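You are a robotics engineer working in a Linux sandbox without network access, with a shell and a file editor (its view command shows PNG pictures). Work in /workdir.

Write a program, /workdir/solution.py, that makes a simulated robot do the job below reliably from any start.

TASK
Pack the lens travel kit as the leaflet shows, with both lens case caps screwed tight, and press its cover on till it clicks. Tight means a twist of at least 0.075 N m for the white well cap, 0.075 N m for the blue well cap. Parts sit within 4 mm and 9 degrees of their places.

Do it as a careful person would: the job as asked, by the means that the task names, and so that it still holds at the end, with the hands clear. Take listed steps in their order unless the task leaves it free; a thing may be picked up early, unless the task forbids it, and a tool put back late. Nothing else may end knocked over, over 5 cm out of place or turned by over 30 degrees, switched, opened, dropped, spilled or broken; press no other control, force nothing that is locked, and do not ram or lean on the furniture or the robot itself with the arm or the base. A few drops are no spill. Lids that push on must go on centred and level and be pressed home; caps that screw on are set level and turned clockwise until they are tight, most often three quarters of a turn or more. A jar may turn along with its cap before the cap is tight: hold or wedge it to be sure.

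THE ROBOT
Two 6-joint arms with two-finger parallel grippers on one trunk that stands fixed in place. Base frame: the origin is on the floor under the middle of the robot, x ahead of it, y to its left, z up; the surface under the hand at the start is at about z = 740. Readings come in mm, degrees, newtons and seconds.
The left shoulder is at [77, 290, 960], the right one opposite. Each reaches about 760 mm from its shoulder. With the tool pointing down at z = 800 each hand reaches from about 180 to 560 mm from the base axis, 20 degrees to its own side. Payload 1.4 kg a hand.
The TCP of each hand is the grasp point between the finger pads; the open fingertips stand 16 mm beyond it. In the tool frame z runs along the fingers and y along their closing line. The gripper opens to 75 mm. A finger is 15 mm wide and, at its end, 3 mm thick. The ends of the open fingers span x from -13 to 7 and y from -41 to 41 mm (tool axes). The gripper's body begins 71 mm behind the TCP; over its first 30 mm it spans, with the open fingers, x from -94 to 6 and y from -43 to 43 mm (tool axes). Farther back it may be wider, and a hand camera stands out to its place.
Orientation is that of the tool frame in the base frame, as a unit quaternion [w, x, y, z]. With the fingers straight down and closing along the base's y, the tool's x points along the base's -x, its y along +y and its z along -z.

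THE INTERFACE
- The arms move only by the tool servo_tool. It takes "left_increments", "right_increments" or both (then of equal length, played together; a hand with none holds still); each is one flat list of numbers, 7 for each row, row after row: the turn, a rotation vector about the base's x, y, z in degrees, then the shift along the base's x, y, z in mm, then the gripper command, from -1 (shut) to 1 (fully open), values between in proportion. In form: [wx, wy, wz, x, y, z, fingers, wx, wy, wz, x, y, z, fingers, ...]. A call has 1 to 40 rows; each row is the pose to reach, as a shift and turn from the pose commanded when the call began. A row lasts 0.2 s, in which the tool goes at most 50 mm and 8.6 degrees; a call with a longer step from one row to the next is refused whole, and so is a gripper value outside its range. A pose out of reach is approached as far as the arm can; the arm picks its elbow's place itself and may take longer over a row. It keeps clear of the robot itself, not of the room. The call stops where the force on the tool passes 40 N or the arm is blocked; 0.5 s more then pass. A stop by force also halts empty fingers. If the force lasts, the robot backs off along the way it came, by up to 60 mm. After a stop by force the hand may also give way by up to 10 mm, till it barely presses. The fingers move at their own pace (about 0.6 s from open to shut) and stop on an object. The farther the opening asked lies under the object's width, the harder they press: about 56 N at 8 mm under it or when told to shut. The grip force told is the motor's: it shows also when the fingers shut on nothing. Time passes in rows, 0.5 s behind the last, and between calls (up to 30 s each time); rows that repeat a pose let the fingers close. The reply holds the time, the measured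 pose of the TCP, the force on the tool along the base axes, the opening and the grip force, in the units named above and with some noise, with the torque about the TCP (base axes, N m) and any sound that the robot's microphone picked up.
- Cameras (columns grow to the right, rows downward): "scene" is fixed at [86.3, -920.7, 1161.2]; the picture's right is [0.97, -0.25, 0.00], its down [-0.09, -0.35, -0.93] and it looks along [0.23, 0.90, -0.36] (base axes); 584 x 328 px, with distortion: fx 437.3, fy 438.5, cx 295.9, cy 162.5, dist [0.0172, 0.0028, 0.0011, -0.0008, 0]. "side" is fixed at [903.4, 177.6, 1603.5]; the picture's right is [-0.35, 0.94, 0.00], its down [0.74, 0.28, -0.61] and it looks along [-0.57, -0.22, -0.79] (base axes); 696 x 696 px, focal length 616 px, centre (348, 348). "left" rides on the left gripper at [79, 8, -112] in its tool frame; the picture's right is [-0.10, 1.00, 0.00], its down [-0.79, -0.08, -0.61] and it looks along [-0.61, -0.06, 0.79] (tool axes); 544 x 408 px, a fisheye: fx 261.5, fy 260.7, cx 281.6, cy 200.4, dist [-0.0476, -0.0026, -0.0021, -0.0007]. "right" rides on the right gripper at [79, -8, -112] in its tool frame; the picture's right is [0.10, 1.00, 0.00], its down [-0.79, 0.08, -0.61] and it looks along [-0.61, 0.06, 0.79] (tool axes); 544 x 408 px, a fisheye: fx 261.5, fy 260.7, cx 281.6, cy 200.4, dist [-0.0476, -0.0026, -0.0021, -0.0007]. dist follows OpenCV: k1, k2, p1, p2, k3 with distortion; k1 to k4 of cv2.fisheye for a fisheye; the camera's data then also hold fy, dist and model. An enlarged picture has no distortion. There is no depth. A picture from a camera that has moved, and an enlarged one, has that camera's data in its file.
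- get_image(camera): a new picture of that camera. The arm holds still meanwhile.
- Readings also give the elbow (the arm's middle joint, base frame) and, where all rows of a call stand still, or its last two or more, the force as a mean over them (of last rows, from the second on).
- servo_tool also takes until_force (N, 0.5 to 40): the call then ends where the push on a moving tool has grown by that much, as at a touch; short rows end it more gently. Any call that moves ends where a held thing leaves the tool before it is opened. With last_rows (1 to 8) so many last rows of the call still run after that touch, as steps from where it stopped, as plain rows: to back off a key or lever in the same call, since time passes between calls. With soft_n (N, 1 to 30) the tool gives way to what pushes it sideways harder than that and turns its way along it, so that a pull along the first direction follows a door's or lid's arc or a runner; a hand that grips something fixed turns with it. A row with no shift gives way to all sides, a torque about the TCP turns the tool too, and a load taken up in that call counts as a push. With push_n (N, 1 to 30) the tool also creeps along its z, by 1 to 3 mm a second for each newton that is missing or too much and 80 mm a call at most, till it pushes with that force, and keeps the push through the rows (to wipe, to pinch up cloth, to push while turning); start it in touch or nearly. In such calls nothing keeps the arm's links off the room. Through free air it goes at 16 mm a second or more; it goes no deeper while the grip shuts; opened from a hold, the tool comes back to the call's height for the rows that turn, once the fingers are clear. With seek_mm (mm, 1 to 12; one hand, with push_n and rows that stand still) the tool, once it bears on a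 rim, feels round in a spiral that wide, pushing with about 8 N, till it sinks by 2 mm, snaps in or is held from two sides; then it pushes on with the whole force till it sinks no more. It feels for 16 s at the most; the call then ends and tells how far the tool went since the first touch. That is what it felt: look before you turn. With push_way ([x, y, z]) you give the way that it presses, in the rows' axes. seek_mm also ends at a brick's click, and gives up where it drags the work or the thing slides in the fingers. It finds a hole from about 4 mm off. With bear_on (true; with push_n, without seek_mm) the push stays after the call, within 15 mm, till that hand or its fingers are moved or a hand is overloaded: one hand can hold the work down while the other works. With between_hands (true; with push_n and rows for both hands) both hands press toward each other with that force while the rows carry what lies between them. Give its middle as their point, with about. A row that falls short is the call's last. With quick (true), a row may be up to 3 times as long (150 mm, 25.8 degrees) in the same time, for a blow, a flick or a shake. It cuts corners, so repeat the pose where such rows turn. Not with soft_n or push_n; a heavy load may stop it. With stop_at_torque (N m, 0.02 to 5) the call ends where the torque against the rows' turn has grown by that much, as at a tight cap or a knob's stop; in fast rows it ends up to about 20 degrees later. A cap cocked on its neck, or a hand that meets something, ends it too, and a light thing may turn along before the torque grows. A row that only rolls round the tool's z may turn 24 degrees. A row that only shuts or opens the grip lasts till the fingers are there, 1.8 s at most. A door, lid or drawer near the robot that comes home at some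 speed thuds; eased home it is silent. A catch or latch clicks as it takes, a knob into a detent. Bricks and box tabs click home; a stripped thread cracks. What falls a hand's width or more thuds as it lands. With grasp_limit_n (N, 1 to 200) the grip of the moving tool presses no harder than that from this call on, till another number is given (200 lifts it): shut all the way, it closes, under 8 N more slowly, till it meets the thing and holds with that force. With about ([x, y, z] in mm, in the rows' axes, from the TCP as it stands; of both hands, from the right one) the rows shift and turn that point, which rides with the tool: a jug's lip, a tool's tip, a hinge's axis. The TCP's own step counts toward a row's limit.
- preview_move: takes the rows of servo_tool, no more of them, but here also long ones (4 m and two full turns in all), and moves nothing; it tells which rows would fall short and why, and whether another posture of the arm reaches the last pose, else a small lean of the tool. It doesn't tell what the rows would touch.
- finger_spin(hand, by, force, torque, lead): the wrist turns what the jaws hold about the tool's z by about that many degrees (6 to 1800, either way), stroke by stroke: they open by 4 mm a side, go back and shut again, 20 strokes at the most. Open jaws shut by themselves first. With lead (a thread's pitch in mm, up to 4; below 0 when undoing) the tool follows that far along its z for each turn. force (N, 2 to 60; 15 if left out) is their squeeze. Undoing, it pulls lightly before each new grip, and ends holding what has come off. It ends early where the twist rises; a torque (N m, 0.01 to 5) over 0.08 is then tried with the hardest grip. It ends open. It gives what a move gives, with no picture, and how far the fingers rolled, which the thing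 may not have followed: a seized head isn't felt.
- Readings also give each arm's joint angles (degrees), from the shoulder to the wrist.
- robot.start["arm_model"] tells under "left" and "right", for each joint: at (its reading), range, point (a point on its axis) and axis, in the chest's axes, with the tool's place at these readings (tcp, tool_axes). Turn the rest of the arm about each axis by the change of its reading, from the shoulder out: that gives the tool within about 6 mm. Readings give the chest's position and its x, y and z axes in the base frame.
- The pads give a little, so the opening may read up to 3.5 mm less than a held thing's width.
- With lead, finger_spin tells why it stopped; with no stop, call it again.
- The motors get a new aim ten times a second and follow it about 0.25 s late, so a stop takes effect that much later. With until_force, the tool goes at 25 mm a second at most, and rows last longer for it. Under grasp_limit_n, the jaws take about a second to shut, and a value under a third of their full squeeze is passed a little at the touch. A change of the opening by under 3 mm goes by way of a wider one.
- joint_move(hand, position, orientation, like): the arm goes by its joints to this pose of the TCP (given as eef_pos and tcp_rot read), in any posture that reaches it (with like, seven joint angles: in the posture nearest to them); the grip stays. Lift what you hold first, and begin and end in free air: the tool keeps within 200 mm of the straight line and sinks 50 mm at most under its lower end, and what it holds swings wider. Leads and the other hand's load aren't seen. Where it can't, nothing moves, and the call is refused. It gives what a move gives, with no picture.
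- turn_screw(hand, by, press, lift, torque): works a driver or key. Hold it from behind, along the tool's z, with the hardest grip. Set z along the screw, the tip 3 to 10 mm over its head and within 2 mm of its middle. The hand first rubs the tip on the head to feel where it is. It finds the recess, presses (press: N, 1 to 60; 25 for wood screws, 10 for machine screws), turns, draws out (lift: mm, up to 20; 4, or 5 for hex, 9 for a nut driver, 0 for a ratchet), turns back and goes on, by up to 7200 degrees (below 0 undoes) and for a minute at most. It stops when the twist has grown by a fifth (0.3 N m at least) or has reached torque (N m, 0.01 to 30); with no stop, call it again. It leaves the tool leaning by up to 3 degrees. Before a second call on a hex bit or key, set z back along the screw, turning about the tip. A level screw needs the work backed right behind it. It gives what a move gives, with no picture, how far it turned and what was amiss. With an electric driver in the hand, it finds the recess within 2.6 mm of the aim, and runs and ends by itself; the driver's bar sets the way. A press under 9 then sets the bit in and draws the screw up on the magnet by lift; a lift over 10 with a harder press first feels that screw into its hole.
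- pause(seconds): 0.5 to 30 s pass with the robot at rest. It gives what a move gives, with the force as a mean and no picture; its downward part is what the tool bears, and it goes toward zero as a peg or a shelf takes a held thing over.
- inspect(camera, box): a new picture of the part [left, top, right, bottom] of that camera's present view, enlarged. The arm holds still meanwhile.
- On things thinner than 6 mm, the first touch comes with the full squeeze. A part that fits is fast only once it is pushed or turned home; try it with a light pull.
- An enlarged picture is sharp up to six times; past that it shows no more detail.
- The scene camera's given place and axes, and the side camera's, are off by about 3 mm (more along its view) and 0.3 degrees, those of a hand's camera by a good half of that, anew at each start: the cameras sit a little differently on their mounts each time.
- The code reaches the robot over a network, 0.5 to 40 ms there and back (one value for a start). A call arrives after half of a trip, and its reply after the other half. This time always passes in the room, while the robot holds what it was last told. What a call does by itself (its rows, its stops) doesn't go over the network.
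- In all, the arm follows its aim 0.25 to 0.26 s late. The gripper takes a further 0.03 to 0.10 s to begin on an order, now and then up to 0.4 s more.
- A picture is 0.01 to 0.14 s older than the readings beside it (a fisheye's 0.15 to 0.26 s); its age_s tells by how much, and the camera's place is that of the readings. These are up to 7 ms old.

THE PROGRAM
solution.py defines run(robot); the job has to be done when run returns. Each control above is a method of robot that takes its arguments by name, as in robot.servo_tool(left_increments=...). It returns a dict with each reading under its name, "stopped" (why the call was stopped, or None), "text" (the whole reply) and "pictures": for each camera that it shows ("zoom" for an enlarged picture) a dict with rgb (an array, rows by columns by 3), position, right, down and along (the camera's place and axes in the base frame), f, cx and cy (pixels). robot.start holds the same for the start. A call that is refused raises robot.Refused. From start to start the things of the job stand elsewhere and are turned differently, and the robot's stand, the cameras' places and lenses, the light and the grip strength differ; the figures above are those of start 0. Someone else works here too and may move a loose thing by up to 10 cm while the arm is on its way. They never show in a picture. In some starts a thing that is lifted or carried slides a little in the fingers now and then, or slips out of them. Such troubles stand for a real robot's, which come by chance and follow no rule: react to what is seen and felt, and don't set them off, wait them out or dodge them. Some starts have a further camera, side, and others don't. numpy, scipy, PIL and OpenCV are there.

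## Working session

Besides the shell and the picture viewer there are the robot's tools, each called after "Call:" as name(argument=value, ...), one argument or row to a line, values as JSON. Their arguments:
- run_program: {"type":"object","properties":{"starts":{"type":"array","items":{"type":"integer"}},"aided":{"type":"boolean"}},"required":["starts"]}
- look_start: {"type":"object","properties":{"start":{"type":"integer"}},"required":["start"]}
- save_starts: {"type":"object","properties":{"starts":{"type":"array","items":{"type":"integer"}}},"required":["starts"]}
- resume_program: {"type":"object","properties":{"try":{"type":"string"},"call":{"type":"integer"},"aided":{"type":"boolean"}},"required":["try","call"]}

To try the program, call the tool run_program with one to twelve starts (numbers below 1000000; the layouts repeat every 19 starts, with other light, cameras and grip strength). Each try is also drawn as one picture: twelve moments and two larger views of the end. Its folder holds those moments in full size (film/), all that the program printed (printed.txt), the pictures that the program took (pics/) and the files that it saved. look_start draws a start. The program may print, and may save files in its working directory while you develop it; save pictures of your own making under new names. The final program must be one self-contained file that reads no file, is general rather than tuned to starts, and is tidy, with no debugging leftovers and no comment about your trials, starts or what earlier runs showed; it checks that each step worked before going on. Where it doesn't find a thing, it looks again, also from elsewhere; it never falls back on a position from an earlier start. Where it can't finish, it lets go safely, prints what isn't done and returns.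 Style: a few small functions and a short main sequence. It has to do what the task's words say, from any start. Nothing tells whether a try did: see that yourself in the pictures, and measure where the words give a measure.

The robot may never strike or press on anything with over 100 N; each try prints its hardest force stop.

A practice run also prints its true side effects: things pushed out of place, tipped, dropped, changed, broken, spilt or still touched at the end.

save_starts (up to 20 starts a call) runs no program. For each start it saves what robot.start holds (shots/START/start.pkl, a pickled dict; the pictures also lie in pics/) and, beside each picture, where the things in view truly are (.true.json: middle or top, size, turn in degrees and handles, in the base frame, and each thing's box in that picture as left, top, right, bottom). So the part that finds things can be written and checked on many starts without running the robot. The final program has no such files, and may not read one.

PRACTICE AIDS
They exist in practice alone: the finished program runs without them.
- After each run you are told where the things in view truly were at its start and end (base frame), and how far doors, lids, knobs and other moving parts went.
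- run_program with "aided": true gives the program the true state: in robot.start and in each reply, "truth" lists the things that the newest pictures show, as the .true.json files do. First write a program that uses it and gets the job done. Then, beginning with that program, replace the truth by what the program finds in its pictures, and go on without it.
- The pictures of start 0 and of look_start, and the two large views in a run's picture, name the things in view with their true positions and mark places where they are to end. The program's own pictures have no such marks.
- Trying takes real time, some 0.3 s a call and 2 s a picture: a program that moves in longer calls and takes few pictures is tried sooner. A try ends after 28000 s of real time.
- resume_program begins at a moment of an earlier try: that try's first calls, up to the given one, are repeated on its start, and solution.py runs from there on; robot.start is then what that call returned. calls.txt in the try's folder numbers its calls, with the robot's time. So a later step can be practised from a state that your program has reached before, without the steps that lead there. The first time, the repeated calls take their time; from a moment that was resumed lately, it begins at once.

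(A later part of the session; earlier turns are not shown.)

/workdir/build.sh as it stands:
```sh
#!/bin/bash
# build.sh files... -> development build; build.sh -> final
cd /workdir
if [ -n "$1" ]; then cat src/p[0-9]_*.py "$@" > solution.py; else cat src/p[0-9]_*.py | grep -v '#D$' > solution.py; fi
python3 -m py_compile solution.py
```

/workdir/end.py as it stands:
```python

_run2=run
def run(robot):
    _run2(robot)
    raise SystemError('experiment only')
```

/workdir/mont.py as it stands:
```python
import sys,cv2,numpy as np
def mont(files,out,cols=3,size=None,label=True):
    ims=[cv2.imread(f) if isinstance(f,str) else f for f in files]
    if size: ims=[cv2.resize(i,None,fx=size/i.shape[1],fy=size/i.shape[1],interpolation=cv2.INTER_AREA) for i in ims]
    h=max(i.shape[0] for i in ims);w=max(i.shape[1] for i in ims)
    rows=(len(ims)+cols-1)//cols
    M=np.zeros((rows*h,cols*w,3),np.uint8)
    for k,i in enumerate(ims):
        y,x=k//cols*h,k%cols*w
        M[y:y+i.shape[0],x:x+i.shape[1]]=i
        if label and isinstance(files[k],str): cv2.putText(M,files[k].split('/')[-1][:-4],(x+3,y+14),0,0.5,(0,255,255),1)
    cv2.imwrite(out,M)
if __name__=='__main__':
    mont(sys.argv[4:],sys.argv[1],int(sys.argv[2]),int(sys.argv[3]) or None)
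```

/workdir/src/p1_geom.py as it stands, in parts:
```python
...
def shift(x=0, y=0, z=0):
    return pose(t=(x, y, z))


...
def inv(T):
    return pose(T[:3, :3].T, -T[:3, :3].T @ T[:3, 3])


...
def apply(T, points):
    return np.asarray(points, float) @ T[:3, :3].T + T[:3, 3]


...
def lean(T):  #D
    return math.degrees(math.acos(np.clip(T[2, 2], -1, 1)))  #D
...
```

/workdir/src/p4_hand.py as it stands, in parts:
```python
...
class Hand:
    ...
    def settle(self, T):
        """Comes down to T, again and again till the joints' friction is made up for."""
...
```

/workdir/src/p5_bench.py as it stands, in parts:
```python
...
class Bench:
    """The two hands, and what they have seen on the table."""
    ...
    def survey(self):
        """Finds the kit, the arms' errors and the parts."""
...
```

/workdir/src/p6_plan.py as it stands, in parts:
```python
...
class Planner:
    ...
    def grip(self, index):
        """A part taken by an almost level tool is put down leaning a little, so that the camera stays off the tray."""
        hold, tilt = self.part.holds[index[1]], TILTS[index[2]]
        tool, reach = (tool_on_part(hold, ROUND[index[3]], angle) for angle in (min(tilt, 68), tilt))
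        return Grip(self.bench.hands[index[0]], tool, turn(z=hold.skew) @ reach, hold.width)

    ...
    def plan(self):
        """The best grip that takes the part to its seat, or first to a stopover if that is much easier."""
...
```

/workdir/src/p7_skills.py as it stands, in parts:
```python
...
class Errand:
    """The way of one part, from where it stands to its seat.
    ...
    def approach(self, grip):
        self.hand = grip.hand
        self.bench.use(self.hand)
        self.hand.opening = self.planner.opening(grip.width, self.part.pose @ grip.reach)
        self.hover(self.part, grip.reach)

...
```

Call:
run_program(
  starts=[245,223,228,233,234,237],
  aided=true,
)

```text
start 245: the program crashed; ended at 261 s after 182 calls; force stops 0; side effects: none; picture: runs/044_start245/film.png
truly, at the start (base frame, mm): travel kit base middle [550.0, 24.0, 752.0], turned -99.0 degrees; blue lens blister middle [444.0, 369.0, 769.0], turned -88.0 degrees; purple lens blister middle [445.0, 325.0, 769.0], turned -88.0 degrees; purple lens blister middle [447.0, 281.0, 769.0], turned -88.0 degrees; blue lens blister middle [449.0, 194.0, 769.0], turned -88.0 degrees; purple lens blister middle [392.0, 368.0, 769.0], turned -88.0 degrees; blue lens blister middle [393.0, 324.0, 769.0], turned -88.0 degrees; blue lens blister middle [396.0, 236.0, 769.0], turned -88.0 degrees; purple lens blister middle [397.0, 192.0, 769.0], turned -88.0 degrees; sealed solution bottle middle [417.0, -353.0, 779.0], turned 167.0 degrees; sealed saline bottle middle [821.0, -241.0, 775.0], turned 106.0 degrees; sealed cleaner bottle middle [509.0, -242.0, 779.0], turned 118.0 degrees; sealed drops bottle middle [425.0, -227.0, 774.0], turned -21.0 degrees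; tweezers tube middle [562.0, -269.0, 779.0], turned -90.0 degrees; lens wand middle [562.0, -334.0, 774.0], turned -90.0 degrees; pocket mirror middle [561.0, -189.0, 778.0], turned -90.0 degrees
truly, at the end (base frame, mm): travel kit base middle [549.0, 24.0, 752.0], turned -99.0 degrees; blue lens blister middle [444.0, 369.0, 769.0], turned -88.0 degrees; purple lens blister middle [445.0, 325.0, 769.0], turned -88.0 degrees; purple lens blister middle [447.0, 281.0, 769.0], turned -88.0 degrees; blue lens blister middle [449.0, 194.0, 769.0], turned -88.0 degrees; purple lens blister middle [392.0, 368.0, 769.0], turned -88.0 degrees; blue lens blister middle [393.0, 324.0, 769.0], turned -88.0 degrees; blue lens blister middle [396.0, 236.0, 769.0], turned -88.0 degrees; purple lens blister middle [397.0, 192.0, 769.0], turned -88.0 degrees; sealed solution bottle middle [417.0, -353.0, 779.0], turned 167.0 degrees; sealed saline bottle middle [821.0, -241.0, 775.0], turned 106.0 degrees; sealed cleaner bottle middle [509.0, -242.0, 779.0], turned 118.0 degrees; sealed drops bottle middle [425.0, -227.0, 774.0], turned -21.0 degrees; tweezers tube middle [562.0, -269.0, 779.0], turned -90.0 degrees; lens wand middle [562.0, -334.0, 774.0], turned -90.0 degrees; pocket mirror middle [561.0, -189.0, 778.0], turned -90.0 degrees













































































































































































































































































































































































































































































































































































































































































































































































































































































































































































































































































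

















































































































































































































































































































































































































































































































































































































































































































































































































































































































































































































































































































calls 182 real 383 cpu 43 
Traceback (most recent call last):
  File "solution.py", line 1504, in run
    raise SystemError('experiment only')
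SystemError: experiment only

start 223: the program crashed; ended at 322 s after 212 calls; force stops 0; side effects: none; picture: runs/044_start223/film.png
truly, at the start (base frame, mm): travel kit base middle [317.0, 102.0, 752.0], turned -68.0 degrees; blue lens blister middle [299.0, 479.0, 769.0], turned -86.0 degrees; purple lens blister middle [301.0, 435.0, 769.0], turned -86.0 degrees; purple lens blister middle [304.0, 391.0, 769.0], turned -86.0 degrees; blue lens blister middle [310.0, 303.0, 769.0], turned -86.0 degrees; purple lens blister middle [247.0, 475.0, 769.0], turned -86.0 degrees; blue lens blister middle [249.0, 432.0, 769.0], turned -86.0 degrees; blue lens blister middle [255.0, 344.0, 769.0], turned -86.0 degrees; purple lens blister middle [258.0, 300.0, 769.0], turned -86.0 degrees; sealed solution bottle middle [518.0, -359.0, 775.0], turned 18.0 degrees; sealed saline bottle middle [473.0, 35.0, 775.0], turned -32.0 degrees; sealed cleaner bottle middle [313.0, -220.0, 779.0], turned 113.0 degrees; sealed drops bottle middle [480.0, -70.0, 774.0], turned -13.0 degrees; tweezers tube middle [415.0, -183.0, 779.0], turned -90.0 degrees; lens wand middle [415.0, -248.0, 774.0], turned -90.0 degrees; pocket mirror middle [415.0, -103.0, 778.0], turned -90.0 degrees
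truly, at the end (base frame, mm): travel kit base middle [317.0, 102.0, 752.0], turned -68.0 degrees; blue lens blister middle [299.0, 479.0, 769.0], turned -86.0 degrees; purple lens blister middle [301.0, 435.0, 769.0], turned -86.0 degrees; purple lens blister middle [304.0, 391.0, 769.0], turned -86.0 degrees; blue lens blister middle [310.0, 303.0, 769.0], turned -86.0 degrees; purple lens blister middle [247.0, 475.0, 769.0], turned -86.0 degrees; blue lens blister middle [249.0, 432.0, 769.0], turned -86.0 degrees; blue lens blister middle [255.0, 344.0, 769.0], turned -86.0 degrees; purple lens blister middle [258.0, 300.0, 769.0], turned -86.0 degrees; sealed solution bottle middle [518.0, -359.0, 775.0], turned 18.0 degrees; sealed saline bottle middle [473.0, 35.0, 775.0], turned -32.0 degrees; sealed cleaner bottle middle [313.0, -220.0, 779.0], turned 113.0 degrees; sealed drops bottle middle [480.0, -70.0, 774.0], turned -13.0 degrees; tweezers tube middle [415.0, -183.0, 779.0], turned -90.0 degrees; lens wand middle [415.0, -248.0, 774.0], turned -90.0 degrees; pocket mirror middle [415.0, -103.0, 778.0], turned -90.0 degrees






















































































































































































































































































































































































































































































































































































































































































































































































































































































































































































































































































































































































































































































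








































































































































































































































































































































































































































































































































































































































































































































































































































































































calls 212 real 472 cpu 78 
Traceback (most recent call last):
  File "solution.py", line 1504, in run
    raise SystemError('experiment only')
SystemError: experiment only

start 228: the program crashed; ended at 222 s after 163 calls; force stops 0; side effects: none; picture: runs/044_start228/film.png
truly, at the start (base frame, mm): travel kit base middle [443.0, -10.0, 752.0], turned 178.0 degrees; blue lens blister middle [361.0, 384.0, 769.0], turned -93.0 degrees; purple lens blister middle [359.0, 340.0, 769.0], turned -93.0 degrees; purple lens blister middle [357.0, 296.0, 769.0], turned -93.0 degrees; blue lens blister middle [353.0, 208.0, 769.0], turned -93.0 degrees; purple lens blister middle [309.0, 386.0, 769.0], turned -93.0 degrees; blue lens blister middle [307.0, 342.0, 769.0], turned -93.0 degrees; blue lens blister middle [303.0, 255.0, 769.0], turned -93.0 degrees; purple lens blister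 middle [301.0, 211.0, 769.0], turned -93.0 degrees; sealed solution bottle middle [553.0, -191.0, 779.0], turned 4.0 degrees; sealed saline bottle middle [286.0, -194.0, 779.0], turned -115.0 degrees; sealed cleaner bottle middle [465.0, -451.0, 775.0], turned 105.0 degrees; sealed drops bottle middle [536.0, -300.0, 774.0], turned -173.0 degrees; tweezers tube middle [465.0, -283.0, 779.0], turned -90.0 degrees; lens wand middle [465.0, -348.0, 774.0], turned -90.0 degrees; pocket mirror middle [465.0, -203.0, 778.0], turned -90.0 degrees
truly, at the end (base frame, mm): travel kit base middle [443.0, -9.0, 752.0], turned 178.0 degrees; blue lens blister middle [361.0, 384.0, 769.0], turned -93.0 degrees; purple lens blister middle [359.0, 340.0, 769.0], turned -93.0 degrees; purple lens blister middle [357.0, 296.0, 769.0], turned -93.0 degrees; blue lens blister middle [353.0, 208.0, 769.0], turned -93.0 degrees; purple lens blister middle [309.0, 386.0, 769.0], turned -93.0 degrees; blue lens blister middle [307.0, 342.0, 769.0], turned -93.0 degrees; blue lens blister middle [303.0, 255.0, 769.0], turned -93.0 degrees; purple lens blister middle [301.0, 211.0, 769.0], turned -93.0 degrees; sealed solution bottle middle [553.0, -191.0, 779.0], turned 4.0 degrees; sealed saline bottle middle [286.0, -194.0, 779.0], turned -115.0 degrees; sealed cleaner bottle middle [465.0, -451.0, 775.0], turned 105.0 degrees; sealed drops bottle middle [536.0, -300.0, 774.0], turned -173.0 degrees; tweezers tube middle [465.0, -283.0, 779.0], turned -90.0 degrees; lens wand middle [465.0, -348.0, 774.0], turned -90.0 degrees; pocket mirror middle [465.0, -203.0, 778.0], turned -90.0 degrees
















































































































































































































































































































































































































































































































































































































































































































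














































































































































































































































































































































































































































































































































































































































































































































































































































































































































































































































































































































































































































































































































































































































































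calls 163 real 345 cpu 47 
Traceback (most recent call last):
  File "solution.py", line 1504, in run
    raise SystemError('experiment only')
SystemError: experiment only

start 233: the program crashed; ended at 223 s after 161 calls; force stops 0; side effects: none; picture: runs/044_start233/film.png
truly, at the start (base frame, mm): travel kit base middle [353.0, -58.0, 752.0], turned 6.0 degrees; blue lens blister middle [307.0, 300.0, 769.0], turned -93.0 degrees; purple lens blister middle [305.0, 256.0, 769.0], turned -93.0 degrees; purple lens blister middle [302.0, 212.0, 769.0], turned -93.0 degrees; blue lens blister middle [298.0, 124.0, 769.0], turned -93.0 degrees; purple lens blister middle [255.0, 303.0, 769.0], turned -93.0 degrees; blue lens blister middle [253.0, 259.0, 769.0], turned -93.0 degrees; blue lens blister middle [248.0, 171.0, 769.0], turned -93.0 degrees; purple lens blister middle [246.0, 127.0, 769.0], turned -93.0 degrees; sealed solution bottle middle [232.0, -303.0, 779.0], turned -49.0 degrees; sealed saline bottle middle [252.0, -192.0, 775.0], turned 86.0 degrees; sealed cleaner bottle middle [643.0, -499.0, 775.0], turned 108.0 degrees; sealed drops bottle middle [584.0, -398.0, 770.0], turned 73.0 degrees; tweezers tube middle [415.0, -383.0, 779.0], turned -90.0 degrees; lens wand middle [415.0, -448.0, 774.0], turned -90.0 degrees; pocket mirror middle [415.0, -303.0, 778.0], turned -90.0 degrees
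truly, at the end (base frame, mm): travel kit base middle [354.0, -57.0, 752.0], turned 6.0 degrees; blue lens blister middle [307.0, 300.0, 769.0], turned -93.0 degrees; purple lens blister middle [305.0, 256.0, 769.0], turned -93.0 degrees; purple lens blister middle [302.0, 212.0, 769.0], turned -93.0 degrees; blue lens blister middle [298.0, 124.0, 769.0], turned -93.0 degrees; purple lens blister middle [255.0, 303.0, 769.0], turned -93.0 degrees; blue lens blister middle [253.0, 259.0, 769.0], turned -93.0 degrees; blue lens blister middle [248.0, 171.0, 769.0], turned -93.0 degrees; purple lens blister middle [246.0, 127.0, 769.0], turned -93.0 degrees; sealed solution bottle middle [232.0, -303.0, 779.0], turned -49.0 degrees; sealed saline bottle middle [252.0, -192.0, 775.0], turned 86.0 degrees; sealed cleaner bottle middle [643.0, -499.0, 775.0], turned 108.0 degrees; sealed drops bottle middle [584.0, -398.0, 770.0], turned 73.0 degrees; tweezers tube middle [415.0, -383.0, 779.0], turned -90.0 degrees; lens wand middle [415.0, -448.0, 774.0], turned -90.0 degrees; pocket mirror middle [415.0, -303.0, 778.0], turned -90.0 degrees






















































































































































































































































































































































































































































































































































































































































































































































































































































































































































































































































































































































































































































































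








































































































































































































































































































































































































































































































































































































































































































































































































































































































calls 161 real 356 cpu 47 
Traceback (most recent call last):
  File "solution.py", line 1504, in run
    raise SystemError('experiment only')
SystemError: experiment only

start 234: the program crashed; ended at 219 s after 158 calls; force stops 0; side effects: none; picture: runs/044_start234/film.png
truly, at the start (base frame, mm): travel kit base middle [365.0, 96.0, 752.0], turned 167.0 degrees; blue lens blister middle [363.0, 435.0, 769.0], turned -90.0 degrees; purple lens blister middle [363.0, 391.0, 769.0], turned -90.0 degrees; purple lens blister middle [363.0, 347.0, 769.0], turned -90.0 degrees; blue lens blister middle [363.0, 259.0, 769.0], turned -90.0 degrees; purple lens blister middle [311.0, 435.0, 769.0], turned -90.0 degrees; blue lens blister middle [311.0, 391.0, 769.0], turned -90.0 degrees; blue lens blister middle [311.0, 303.0, 769.0], turned -90.0 degrees; purple lens blister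 middle [311.0, 259.0, 769.0], turned -90.0 degrees; sealed solution bottle middle [432.0, -304.0, 779.0], turned 89.0 degrees; sealed saline bottle middle [540.0, -181.0, 779.0], turned -131.0 degrees; sealed cleaner bottle middle [586.0, -393.0, 775.0], turned -17.0 degrees; sealed drops bottle middle [322.0, -355.0, 770.0], turned 57.0 degrees; tweezers tube middle [465.0, -233.0, 779.0], turned -90.0 degrees; lens wand middle [465.0, -298.0, 774.0], turned -90.0 degrees; pocket mirror middle [465.0, -153.0, 778.0], turned -90.0 degrees
truly, at the end (base frame, mm): travel kit base middle [364.0, 97.0, 752.0], turned 168.0 degrees; blue lens blister middle [363.0, 435.0, 769.0], turned -90.0 degrees; purple lens blister middle [363.0, 391.0, 769.0], turned -90.0 degrees; purple lens blister middle [363.0, 347.0, 769.0], turned -90.0 degrees; blue lens blister middle [363.0, 259.0, 769.0], turned -90.0 degrees; purple lens blister middle [311.0, 435.0, 769.0], turned -90.0 degrees; blue lens blister middle [311.0, 391.0, 769.0], turned -90.0 degrees; blue lens blister middle [311.0, 303.0, 769.0], turned -90.0 degrees; purple lens blister middle [311.0, 259.0, 769.0], turned -90.0 degrees; sealed solution bottle middle [432.0, -304.0, 779.0], turned 89.0 degrees; sealed saline bottle middle [540.0, -181.0, 779.0], turned -131.0 degrees; sealed cleaner bottle middle [586.0, -393.0, 775.0], turned -17.0 degrees; sealed drops bottle middle [322.0, -355.0, 770.0], turned 57.0 degrees; tweezers tube middle [465.0, -233.0, 779.0], turned -90.0 degrees; lens wand middle [465.0, -298.0, 774.0], turned -90.0 degrees; pocket mirror middle [465.0, -153.0, 778.0], turned -90.0 degrees


















































































































































































































































































































































































































































































































































































































































































































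












































































































































































































































































































































































































































































































































































































































































































































































































































































































































































































































































































































































































































































































































































































































































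calls 158 real 332 cpu 48 
Traceback (most recent call last):
  File "solution.py", line 1504, in run
    raise SystemError('experiment only')
SystemError: experiment only

start 237: the program crashed; ended at 219 s after 158 calls; force stops 0; side effects: none; picture: runs/044_start237/film.png
truly, at the start (base frame, mm): travel kit base middle [473.0, -55.0, 752.0], turned -169.0 degrees; blue lens blister middle [400.0, 304.0, 769.0], turned -92.0 degrees; purple lens blister middle [398.0, 260.0, 769.0], turned -92.0 degrees; purple lens blister middle [397.0, 216.0, 769.0], turned -92.0 degrees; blue lens blister middle [394.0, 128.0, 769.0], turned -92.0 degrees; purple lens blister middle [348.0, 306.0, 769.0], turned -92.0 degrees; blue lens blister middle [347.0, 262.0, 769.0], turned -92.0 degrees; blue lens blister middle [343.0, 174.0, 769.0], turned -92.0 degrees; purple lens blister middle [342.0, 130.0, 769.0], turned -92.0 degrees; sealed solution bottle middle [594.0, -522.0, 775.0], turned 53.0 degrees; sealed saline bottle middle [312.0, -20.0, 775.0], turned 87.0 degrees; sealed cleaner bottle middle [738.0, -477.0, 775.0], turned 109.0 degrees; sealed drops bottle middle [488.0, -203.0, 770.0], turned 101.0 degrees; tweezers tube middle [515.0, -383.0, 779.0], turned -90.0 degrees; lens wand middle [515.0, -448.0, 774.0], turned -90.0 degrees; pocket mirror middle [515.0, -303.0, 778.0], turned -90.0 degrees
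truly, at the end (base frame, mm): travel kit base middle [473.0, -56.0, 752.0], turned -168.0 degrees; blue lens blister middle [400.0, 304.0, 769.0], turned -92.0 degrees; purple lens blister middle [398.0, 260.0, 769.0], turned -92.0 degrees; purple lens blister middle [397.0, 216.0, 769.0], turned -92.0 degrees; blue lens blister middle [394.0, 128.0, 769.0], turned -92.0 degrees; purple lens blister middle [348.0, 306.0, 769.0], turned -92.0 degrees; blue lens blister middle [347.0, 262.0, 769.0], turned -92.0 degrees; blue lens blister middle [343.0, 174.0, 769.0], turned -92.0 degrees; purple lens blister middle [342.0, 130.0, 769.0], turned -92.0 degrees; sealed solution bottle middle [594.0, -522.0, 775.0], turned 53.0 degrees; sealed saline bottle middle [312.0, -20.0, 775.0], turned 87.0 degrees; sealed cleaner bottle middle [738.0, -477.0, 775.0], turned 109.0 degrees; sealed drops bottle middle [488.0, -203.0, 770.0], turned 101.0 degrees; tweezers tube middle [515.0, -383.0, 779.0], turned -90.0 degrees; lens wand middle [515.0, -448.0, 774.0], turned -90.0 degrees; pocket mirror middle [515.0, -303.0, 778.0], turned -90.0 degrees




















































































































































































































































































































































































































































































































































































































































































































































































































































































































































































































































































































































































































































































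










































































































































































































































































































































































































































































































































































































































































































































































































































































































calls 158 real 317 cpu 43 
Traceback (most recent call last):
  File "solution.py", line 1504, in run
    raise SystemError('experiment only')
SystemError: experiment only
```

```bash
cd /workdir && ./build.sh; python3 su.py '044*' | cut -c1-600; python3 - <<'E'
import glob
from mont import mont
S=[]
for d in sorted(glob.glob('/workdir/runs/044*')):
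    F=sorted(glob.glob(d+'/pics/*_zoom.png'),key=lambda f:int(f.split('/')[-1].split('_')[0]));S+=[F[-3],F[-1]]
mont(S,'/workdir/tmp/m.png',4,330)
E
awk '/== lens case/{p=1} p' runs/044_start223/printed.txt | grep -v '^$' | grep -v ' rest ' | cut -c1-150 | head -70
```

```text
044_start223 ROUND(0.78) | lenc@78r0 P0 <88 row 7 (right hand): the held thing left the tool; the commanded pose > {Trouble with the lens case: the right arm was stopped: stopped in row } ROUND(0.77) | lenc@128r5 P0 {NOTE off -10 0} {Trouble with the lens case: it does not sit in its place.} | lenc@181l5 {NOTE packed} {Traceback (most recent call last):}
044_start228 ROUND(0.86) | lenc@81r5 P0 {NOTE off -10 0} {Trouble with the lens case: it does not sit in its place.} | lenc@131l5 {NOTE packed} {Traceback (most recent call last):}
044_start233 ROUND(0.76) | lenc@82r0 P0 {NOTE off -10 0} {Trouble with the lens case: it does not sit in its place.} | lenc@131r5 {NOTE packed} {Traceback (most recent call last):}
044_start234 ROUND(0.76) | lenc@77l5 P0 {NOTE off -10 0} {Trouble with the lens case: it does not sit in its place.} | lenc@129l5 {NOTE packed} {Traceback (most recent call last):}
044_start237 ROUND(0.82) | lenc@77r0 P0 {NOTE off -10 0} {Trouble with the lens case: it does not sit in its place.} | lenc@128r10 {NOTE packed} {Traceback (most recent call last):}
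044_start245 ROUND(0.78) | lenc@81r5 P0 {NOTE off 10 0} {Trouble with the lens case: it does not sit in its place.} | lenc@135r15 P3 {NOTE packed} {Traceback (most recent call last):}
== lens case 78 right cost 1.7 width 26 tilt 0 z 26 [ 292.87 -152.72  745.49] 
     pre 0.68 0.97 [ 0.03  0.02 -0.38  1.49 -1.86 -0.61] z 744.9
     pre 0.76 0.97 [-0.04  0.09  0.05 -1.17 -0.06 -0.09] z 744.8
     settle [-0.25  0.15 -0.08] e 127
     gap 24.8 53.1
   TEXT 88 servo_tool ['stopped in row 7 (right hand): the held thing left the tool; the commanded pose is now the measured one']
Trouble with the lens case: the right arm was stopped: stopped in row 7 (right hand): the held thing left the tool; the commanded pose is now the meas
TROUBLE 88
  find cover 0.93 [424. 400. 742.] 0.91 [423. 400. 742.] 0.24 [ 276. -102.  743.]
  find lens case 0.84 [ 266. -158.  744.] 0.28 [239. 464. 741.] 0.27 [306. 166. 750.] 0.25 [281. 296. 749.] 0.22 [ 189. -119.  740.] 0.21 [244. 325. 7
  find solution bottle 0.88 [ 506. -358.  742.]
  find saline bottle 0.91 [461.  35. 740.]
  find cleaner bottle 0.94 [ 300. -219.  745.]
  find tweezers tube 0.92 [ 402. -183.  747.]
  find mirror 0.63 [ 402. -103.  746.] 0.34 [294. 308. 735.] 0.31 [238. 435. 746.] 0.28 [239. 354. 746.] 0.24 [279. 480. 746.]
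  find drops bottle 0.89 [467. -70. 745.]
  find wipes 0.87 [ 614. -268.  743.] 0.29 [ 301. -213.  744.] 0.21 [ 587. -284.  740.]
  find wand 0.89 [ 403. -248.  747.]
  find blue blister 0.81 [298. 304. 745.] 0.52 [243. 343. 746.] 0.49 [238. 431. 746.] 0.49 [287. 478. 745.] 0.34 [ 418. -111.  744.] 0.30 [ 192. -109.
  find purple blister 0.82 [292. 391. 745.] 0.81 [290. 435. 744.] 0.69 [245. 299. 745.] 0.59 [236. 475. 745.]
  find green blister 0.78 [295. 347. 744.] 0.48 [242. 388. 745.]
  find white cap 0.84 [ 441. -340.  744.] 0.24 [ 406. -272.  741.]
  find blue cap 0.95 [181. -95. 742.] 0.35 [ 248. -169.  749.]
  find tray 0.77 [ 0.   -0.    0.55  0.15 -3.25  0.  ]
== lens case 128 right cost 2.1 width 26 tilt 5 z 26 [ 265.64 -158.45  744.39] 
     pre 0.63 0.97 [-0.17  0.03 -0.21  1.62  0.15  0.42] z 744.8
     pre 0.80 0.97 [-0.18  0.16 -0.04 -0.99 -0.33 -0.29] z 744.5
     settle [-1.43 -1.48  0.56] e 129
     settle [ 1.03 -0.26 -0.46] e 129
     gap 24.8 53.0
     kit right 0.94 561 [ 0.1   0.11 -0.   -0.33  1.22  0.06]
     kit right 0.92 696 [-0.   -0.03 -0.04  0.13 -0.33 -0.12]
     kit left 0.99 1071 [ 0.44  0.28 -0.07 -1.49  1.68 -2.79]
     seen 0.73 [276, 80] [ 1.06  0.21  0.56  0.13  0.55 -1.05]
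NOTE off -10 0
     settle [ 0.79 -1.53  0.49] e 78
     kit right 0.96 820 [ 0.05 -0.05  0.06 -0.22  0.19  0.79]
     kit left 0.99 1062 [-0.01 -0.   -0.02 -0.12 -0.02  0.  ]
     kit right 1.00 829 [ 0.1  -0.05 -0.1   0.29  0.36  0.21]
     kit left 0.98 1054 [-0.    0.   -0.01  0.   -0.03  0.01]
     kit right 0.99 1134 [ 0.05  0.05  0.   -0.04 -0.26  0.15]
     kit left 0.98 1052 [-0.   -0.    0.   -0.   -0.03  0.03]
     kit right 1.00 1167 [-0.06  0.05  0.07 -0.46 -0.13 -0.24]
     kit left 0.98 1057 [-0.   -0.   -0.01 -0.02 -0.07  0.03]
Trouble with the lens case: it does not sit in its place.
TROUBLE 179
== lens case 181 left cost 2.5 width 26 tilt 5 z 27 [275.92  45.81 758.3 ] 
     pre 0.62 0.99 [ 0.04  0.01  0.43 -0.52 -0.35  0.48] z 758.8
     pre 0.69 0.99 [ 0.11  0.02 -0.27 -0.13 -0.18  0.59] z 759.4
     settle [ 0.58 -0.37 -0.04] e 109
     gap 24.8 53.5
     kit left 0.95 708 [ 0.06  0.06 -0.03 -0.59 -0.16  0.66]
     kit left 0.97 880 [-0.01 -0.06  0.05  0.    0.47 -0.29]
     kit right 0.97 567 [-0.45  0.02  0.03  0.21 -1.56 -2.5 ]
     seen 0.83 [253, 146] [ 4.38  1.5  -0.15 -0.23  1.06  1.64]
     peck [-1  1] [0. 0.] [-0.2   0.2  -0.24 -1.39 -1.51 -1.19]
     home [-0.44  0.09 -0.24 -1.43 -1.68 -1.  ]
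     kit left 0.96 895 [-0.    0.    0.07 -0.05 -0.17  0.39]
     kit right 0.98 648 [-0.    0.01  0.12  0.02 -0.29  0.44]
NOTE packed
calls 212 real 472 cpu 78 
Traceback (most recent call last):
  File "solution.py", line 1504, in run
    raise SystemError('experiment only')
SystemError: experiment only
```

View /workdir/tmp/m.png

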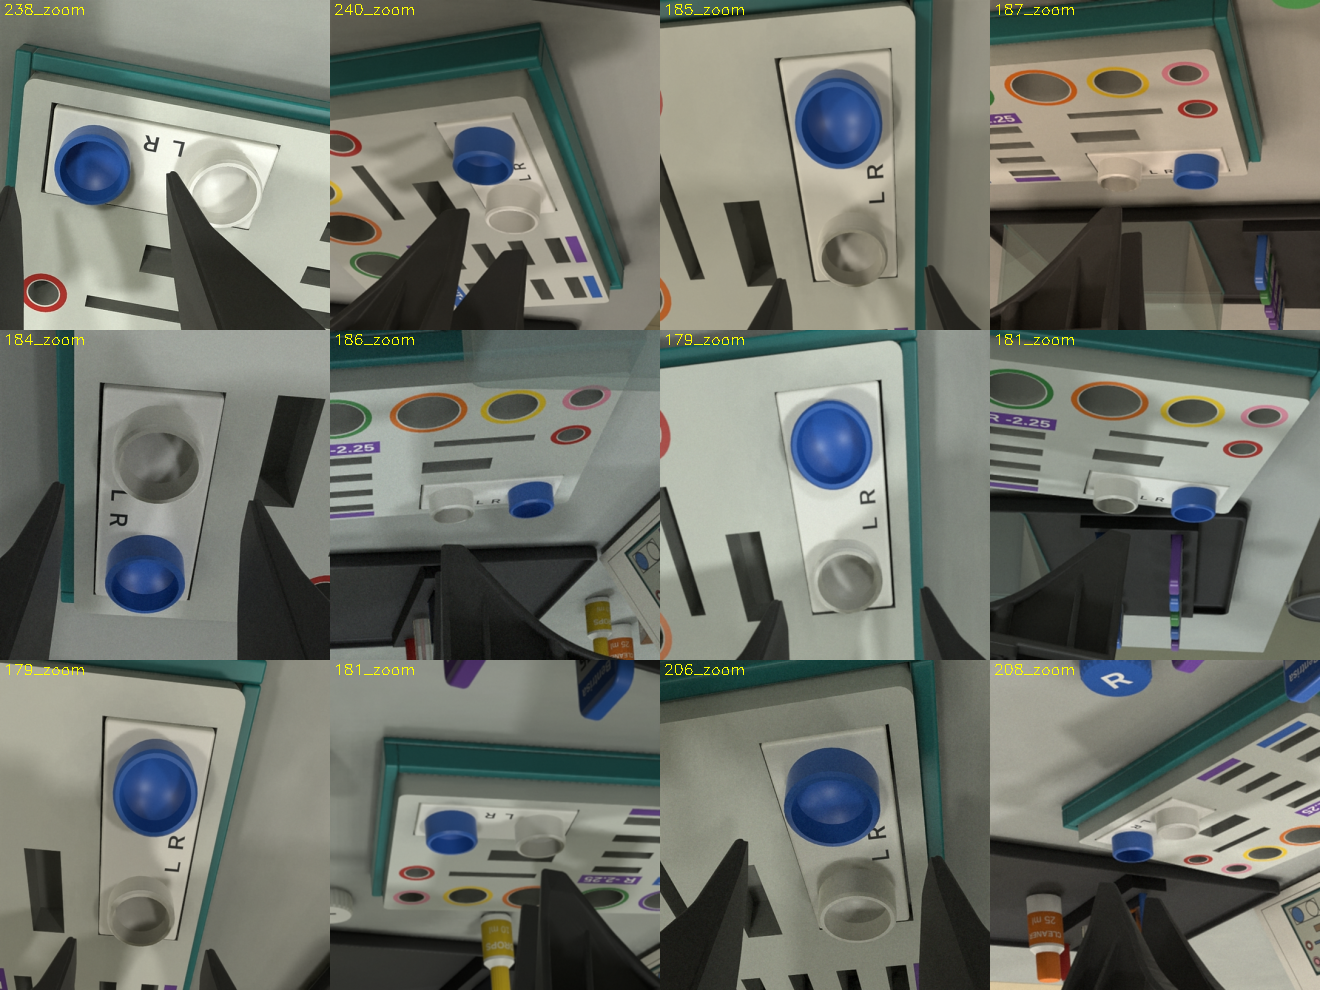

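```bash
cd /workdir; cat > e19.py <<'E'


def run(robot):
    bench = Bench(robot)
    bench.survey()
    for part in (bench.parts[14],bench.parts[13]):
        e=Errand(bench,part);cost,grip,_=e.planner.plan();e.approach(grip);hand=e.hand;T=part.pose
        print('NOTE',part.name,'tilt %.0f'%(180-lean(grip.tool)))
        for x in (0,-6,-9,-12,-15,4,6,8):
            hand.opening=26
            hand.settle(T@grip.reach@shift(-x-.5));hand.grip(0)
            print('NOTE x',x,'at',apply(inv(hand.pose)@T,[0,0,part.holds[0].tips+6]).round(1),'gap',hand.gap)
            hand.grip(26)
E
./build.sh e19.py rec.py end.py
```

```text
(no output)
```

Call:
run_program(
  starts=[237,228],
  aided=true,
)

```text
start 237: the program crashed; ended at 236 s after 152 calls; force stops 0; side effects: none; picture: runs/045_start237/film.png
truly, at the start (base frame, mm): travel kit base middle [473.0, -55.0, 752.0], turned -169.0 degrees; blue lens blister middle [400.0, 304.0, 769.0], turned -92.0 degrees; purple lens blister middle [398.0, 260.0, 769.0], turned -92.0 degrees; purple lens blister middle [397.0, 216.0, 769.0], turned -92.0 degrees; blue lens blister middle [394.0, 128.0, 769.0], turned -92.0 degrees; purple lens blister middle [348.0, 306.0, 769.0], turned -92.0 degrees; blue lens blister middle [347.0, 262.0, 769.0], turned -92.0 degrees; blue lens blister middle [343.0, 174.0, 769.0], turned -92.0 degrees; purple lens blister middle [342.0, 130.0, 769.0], turned -92.0 degrees; sealed solution bottle middle [594.0, -522.0, 775.0], turned 53.0 degrees; sealed saline bottle middle [312.0, -20.0, 775.0], turned 87.0 degrees; sealed cleaner bottle middle [738.0, -477.0, 775.0], turned 109.0 degrees; sealed drops bottle middle [488.0, -203.0, 770.0], turned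 101.0 degrees; tweezers tube middle [515.0, -383.0, 779.0], turned -90.0 degrees; lens wand middle [515.0, -448.0, 774.0], turned -90.0 degrees; pocket mirror middle [515.0, -303.0, 778.0], turned -90.0 degrees
truly, at the end (base frame, mm): travel kit base middle [473.0, -55.0, 752.0], turned -169.0 degrees; blue lens blister middle [400.0, 304.0, 769.0], turned -92.0 degrees; purple lens blister middle [398.0, 260.0, 769.0], turned -92.0 degrees; purple lens blister middle [397.0, 216.0, 769.0], turned -92.0 degrees; blue lens blister middle [394.0, 128.0, 769.0], turned -92.0 degrees; purple lens blister middle [348.0, 306.0, 769.0], turned -92.0 degrees; blue lens blister middle [347.0, 262.0, 769.0], turned -92.0 degrees; blue lens blister middle [343.0, 174.0, 769.0], turned -92.0 degrees; purple lens blister middle [342.0, 130.0, 769.0], turned -92.0 degrees; sealed solution bottle middle [594.0, -522.0, 775.0], turned 53.0 degrees; sealed saline bottle middle [312.0, -20.0, 775.0], turned 87.0 degrees; sealed cleaner bottle middle [738.0, -477.0, 775.0], turned 109.0 degrees; sealed drops bottle middle [488.0, -203.0, 770.0], turned 101.0 degrees; tweezers tube middle [514.0, -383.0, 779.0], turned -88.0 degrees; lens wand middle [515.0, -448.0, 774.0], turned -91.0 degrees; pocket mirror middle [515.0, -303.0, 778.0], turned -90.0 degrees
































































































































































































































































































































































































































































































































































































































































































































































































































































































































































































































































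






























































































































































































































































































































































































































































































































































































































































































































































































































































































































































































































































































































calls 152 real 315 cpu 33 
Traceback (most recent call last):
  File "solution.py", line 1494, in run
    raise SystemError('experiment only')
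SystemError: experiment only

start 228: the program crashed; ended at 226 s after 147 calls; force stops 0; side effects: none; picture: runs/045_start228/film.png
truly, at the start (base frame, mm): travel kit base middle [443.0, -10.0, 752.0], turned 178.0 degrees; blue lens blister middle [361.0, 384.0, 769.0], turned -93.0 degrees; purple lens blister middle [359.0, 340.0, 769.0], turned -93.0 degrees; purple lens blister middle [357.0, 296.0, 769.0], turned -93.0 degrees; blue lens blister middle [353.0, 208.0, 769.0], turned -93.0 degrees; purple lens blister middle [309.0, 386.0, 769.0], turned -93.0 degrees; blue lens blister middle [307.0, 342.0, 769.0], turned -93.0 degrees; blue lens blister middle [303.0, 255.0, 769.0], turned -93.0 degrees; purple lens blister middle [301.0, 211.0, 769.0], turned -93.0 degrees; sealed solution bottle middle [553.0, -191.0, 779.0], turned 4.0 degrees; sealed saline bottle middle [286.0, -194.0, 779.0], turned -115.0 degrees; sealed cleaner bottle middle [465.0, -451.0, 775.0], turned 105.0 degrees; sealed drops bottle middle [536.0, -300.0, 774.0], turned -173.0 degrees; tweezers tube middle [465.0, -283.0, 779.0], turned -90.0 degrees; lens wand middle [465.0, -348.0, 774.0], turned -90.0 degrees; pocket mirror middle [465.0, -203.0, 778.0], turned -90.0 degrees
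truly, at the end (base frame, mm): travel kit base middle [443.0, -10.0, 752.0], turned 178.0 degrees; blue lens blister middle [361.0, 384.0, 769.0], turned -93.0 degrees; purple lens blister middle [359.0, 340.0, 769.0], turned -93.0 degrees; purple lens blister middle [357.0, 296.0, 769.0], turned -93.0 degrees; blue lens blister middle [353.0, 208.0, 769.0], turned -93.0 degrees; purple lens blister middle [309.0, 386.0, 769.0], turned -93.0 degrees; blue lens blister middle [307.0, 342.0, 769.0], turned -93.0 degrees; blue lens blister middle [303.0, 255.0, 769.0], turned -93.0 degrees; purple lens blister middle [301.0, 211.0, 769.0], turned -93.0 degrees; sealed solution bottle middle [553.0, -191.0, 779.0], turned 4.0 degrees; sealed saline bottle middle [286.0, -194.0, 779.0], turned -115.0 degrees; sealed cleaner bottle middle [465.0, -451.0, 775.0], turned 105.0 degrees; sealed drops bottle middle [536.0, -300.0, 774.0], turned -173.0 degrees; tweezers tube middle [466.0, -283.0, 779.0], turned -91.0 degrees; lens wand middle [466.0, -348.0, 774.0], turned -89.0 degrees; pocket mirror middle [465.0, -203.0, 778.0], turned -90.0 degrees


















































































































































































































































































































































































































































































































































































































































































































































































































































































































































































































































































































































































































































































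












































































































































































































































































































































































































































































































































































































































































































































































































































































































calls 147 real 310 cpu 35 
Traceback (most recent call last):
  File "solution.py", line 1494, in run
    raise SystemError('experiment only')
SystemError: experiment only
```

```bash
cd /workdir && ./build.sh; grep -h "NOTE\|TEXT" runs/045*/printed.txt; grep -h "== wand" runs/04[02]*/printed.txt | awk '{print $10}' | sort -n | tr '\n' ' '; grep -h -A8 "== wand" runs/040_start218/printed.txt runs/037_start199/printed.txt | cut -c1-140
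```

```text
NOTE wand tilt 0
NOTE x 0 at [ 1.  -0.2  8.8] gap 10.6
NOTE x -6 at [-6.   0.3  8.5] gap 10.6
NOTE x -9 at [-8.3 -0.4  8.9] gap 10.4
NOTE x -12 at [-11.5   0.2   8.8] gap 10.3
NOTE x -15 at [-14.4  -1.5   8.3] gap 10.3
NOTE x 4 at [ 5.  -0.1  9.2] gap 10.6
NOTE x 6 at [ 6.  -0.3  7.7] gap 10.6
NOTE x 8 at [ 8.5 -0.6 10.2] gap 10.1
NOTE tweezers tube tilt 0
NOTE x 0 at [ 0.8 -0.7  9.1] gap 12.8
NOTE x -6 at [-6.2 -0.9  9.8] gap 13.0
NOTE x -9 at [-8.8 -0.7  9.2] gap 12.4
NOTE x -12 at [-11.7  -1.4   9.1] gap 12.4
NOTE x -15 at [-14.5  -0.5   8.6] gap 12.2
NOTE x 4 at [ 5.6 -0.4 10.3] gap 12.8
NOTE x 6 at [5.  0.3 8.9] gap 12.8
NOTE x 8 at [ 6.8 -1.   9.9] gap 12.8
NOTE wand tilt 0
NOTE x 0 at [ 0.2 -0.3  8.9] gap 10.7
NOTE x -6 at [-6.7  0.2 10. ] gap 10.7
NOTE x -9 at [-8.5  0.2  9.4] gap 10.7
NOTE x -12 at [-12.4  -0.7   9. ] gap 10.4
NOTE x -15 at [-14.6   0.1   9.7] gap 10.4
NOTE x 4 at [6.  0.3 7.8] gap 10.7
NOTE x 6 at [ 5.9 -1.   9.6] gap 10.7
NOTE x 8 at [ 8.1 -0.2 10.3] gap 9.9
NOTE tweezers tube tilt 0
NOTE x 0 at [-0.5 -0.5 10.6] gap 12.8
NOTE x -6 at [-5.5  0.2  9.4] gap 13.0
NOTE x -9 at [-9.6 -0.5  9.4] gap 12.5
NOTE x -12 at [-13.2   0.    9.8] gap 12.5
NOTE x -15 at [-14.7   0.9   8.7] gap 12.5
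NOTE x 4 at [ 4.8 -0.7 10.6] gap 12.8
NOTE x 6 at [ 5.  -0.6 10. ] gap 12.8
NOTE x 8 at [8.2 0.7 8.9] gap 12.2
0 0 5 5 5 5 5 5 5 10 10 10 15 15 15 15 20 20 25 25 35 35 40 40 40 40 == wand 676 right cost 2.4 width 12 tilt 5 z 40 [ 526.98 -446.35  748.06] 
     rest right [-0.49 -0.42  0.35 -0.78 -0.18  4.46] e 51
     pre 1.00 1.00 [ 0.43 -0.5  -0.    2.39  2.13  0.38] z 748.4
     rest right [-0.15  0.18 -0.27  0.86  1.14  2.52] e 64
     pre 0.95 1.00 [ 0.17 -0.21 -0.    0.8   0.2  -0.6 ] z 747.8
     settle [-0.68 -0.75 -0.17] e 68
     gap 10.7 53.5
     rest right [ 0.1   0.3  -0.48  0.55 -0.25 -4.28] e 91
     kit right 1.00 615 [ 0.01 -0.18  0.07  0.11  0.1   0.53]
--
== wand 678 right cost 2.5 width 12 tilt 5 z 40 [ 525.9  -447.48  748.41] 
     rest right [ 0.09 -0.28 -0.17  1.88  3.38  4.33] e 42
     pre 1.00 1.00 [-0.48  0.04 -0.    2.23 -0.73  0.44] z 748.9
     rest right [ 0.13  0.07 -0.01  0.46  1.61  3.04] e 57
     pre 0.96 1.00 [-0.26  0.01 -0.    0.14 -0.41 -1.35] z 747.5
     settle [0.51 0.28 0.8 ] e 63
     gap 10.7 53.0
     rest right [-0.06 -0.21 -0.41 -0.29  0.18 -2.11] e 91
     kit right 0.99 593 [-0.06 -0.04 -0.03 -0.51  1.38  0.17]
```

```bash
cd /workdir && ./build.sh && cp solution.py bak/solution_046.py && rm -rf bak/src_046 && cp -r src bak/src_046 && awk 'length>120' solution.py; diff bak/solution_043.py solution.py; tail -14 solution.py
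```

```text
229c229
<         self.inserted = self.packed = False
---
>         self.tall, self.inserted, self.packed = size[2] > 20, False, False
1177c1177
<         return off[2] if norm(off[:2]) < 13 else -np.inf
---
>         return off[2] if norm(off[:2]) < (13 if self.part.tall else 7) else -np.inf
1302c1302,1304
<         starts = [(0, 3), (0, 9)] + [(-4, 3), (4, 3)] * int(part.size[2] > 20)
---
>         starts = [(shift(), 3), (shift(), 9)] + [(shift(z=z), 3) for z in (-4, 4) if part.tall]
>         if part.solids is CASE:  # Its pocket is so shallow that it lies almost level if it rides on the rim.
>             starts += [(shift(x, y, 2), 6) for x, y in ((-9, 0), (9, 0), (0, -7), (0, 7))]
1306c1308
<             fits = [fit(views, part.showing, shift(z=z) @ self.seat, spread, reach) for z, reach in starts]
---
>             fits = [fit(views, part.showing, self.seat @ aside, spread, reach) for aside, reach in starts]
    raise Trouble(f'the {part.name} could not be packed')


def run(robot):
    bench = Bench(robot)
    try:
        bench.survey()
        for part in bench.parts:
            pack(bench, part)
        bench.use(None)
        print('The kit is packed and its cover has clicked on.')
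    except (Trouble, robot.Refused) as trouble:
        back_off(bench.working)
        print(f'Stopped: {trouble}. Not done:', ', '.join(part.name for part in bench.parts if not part.packed))
```

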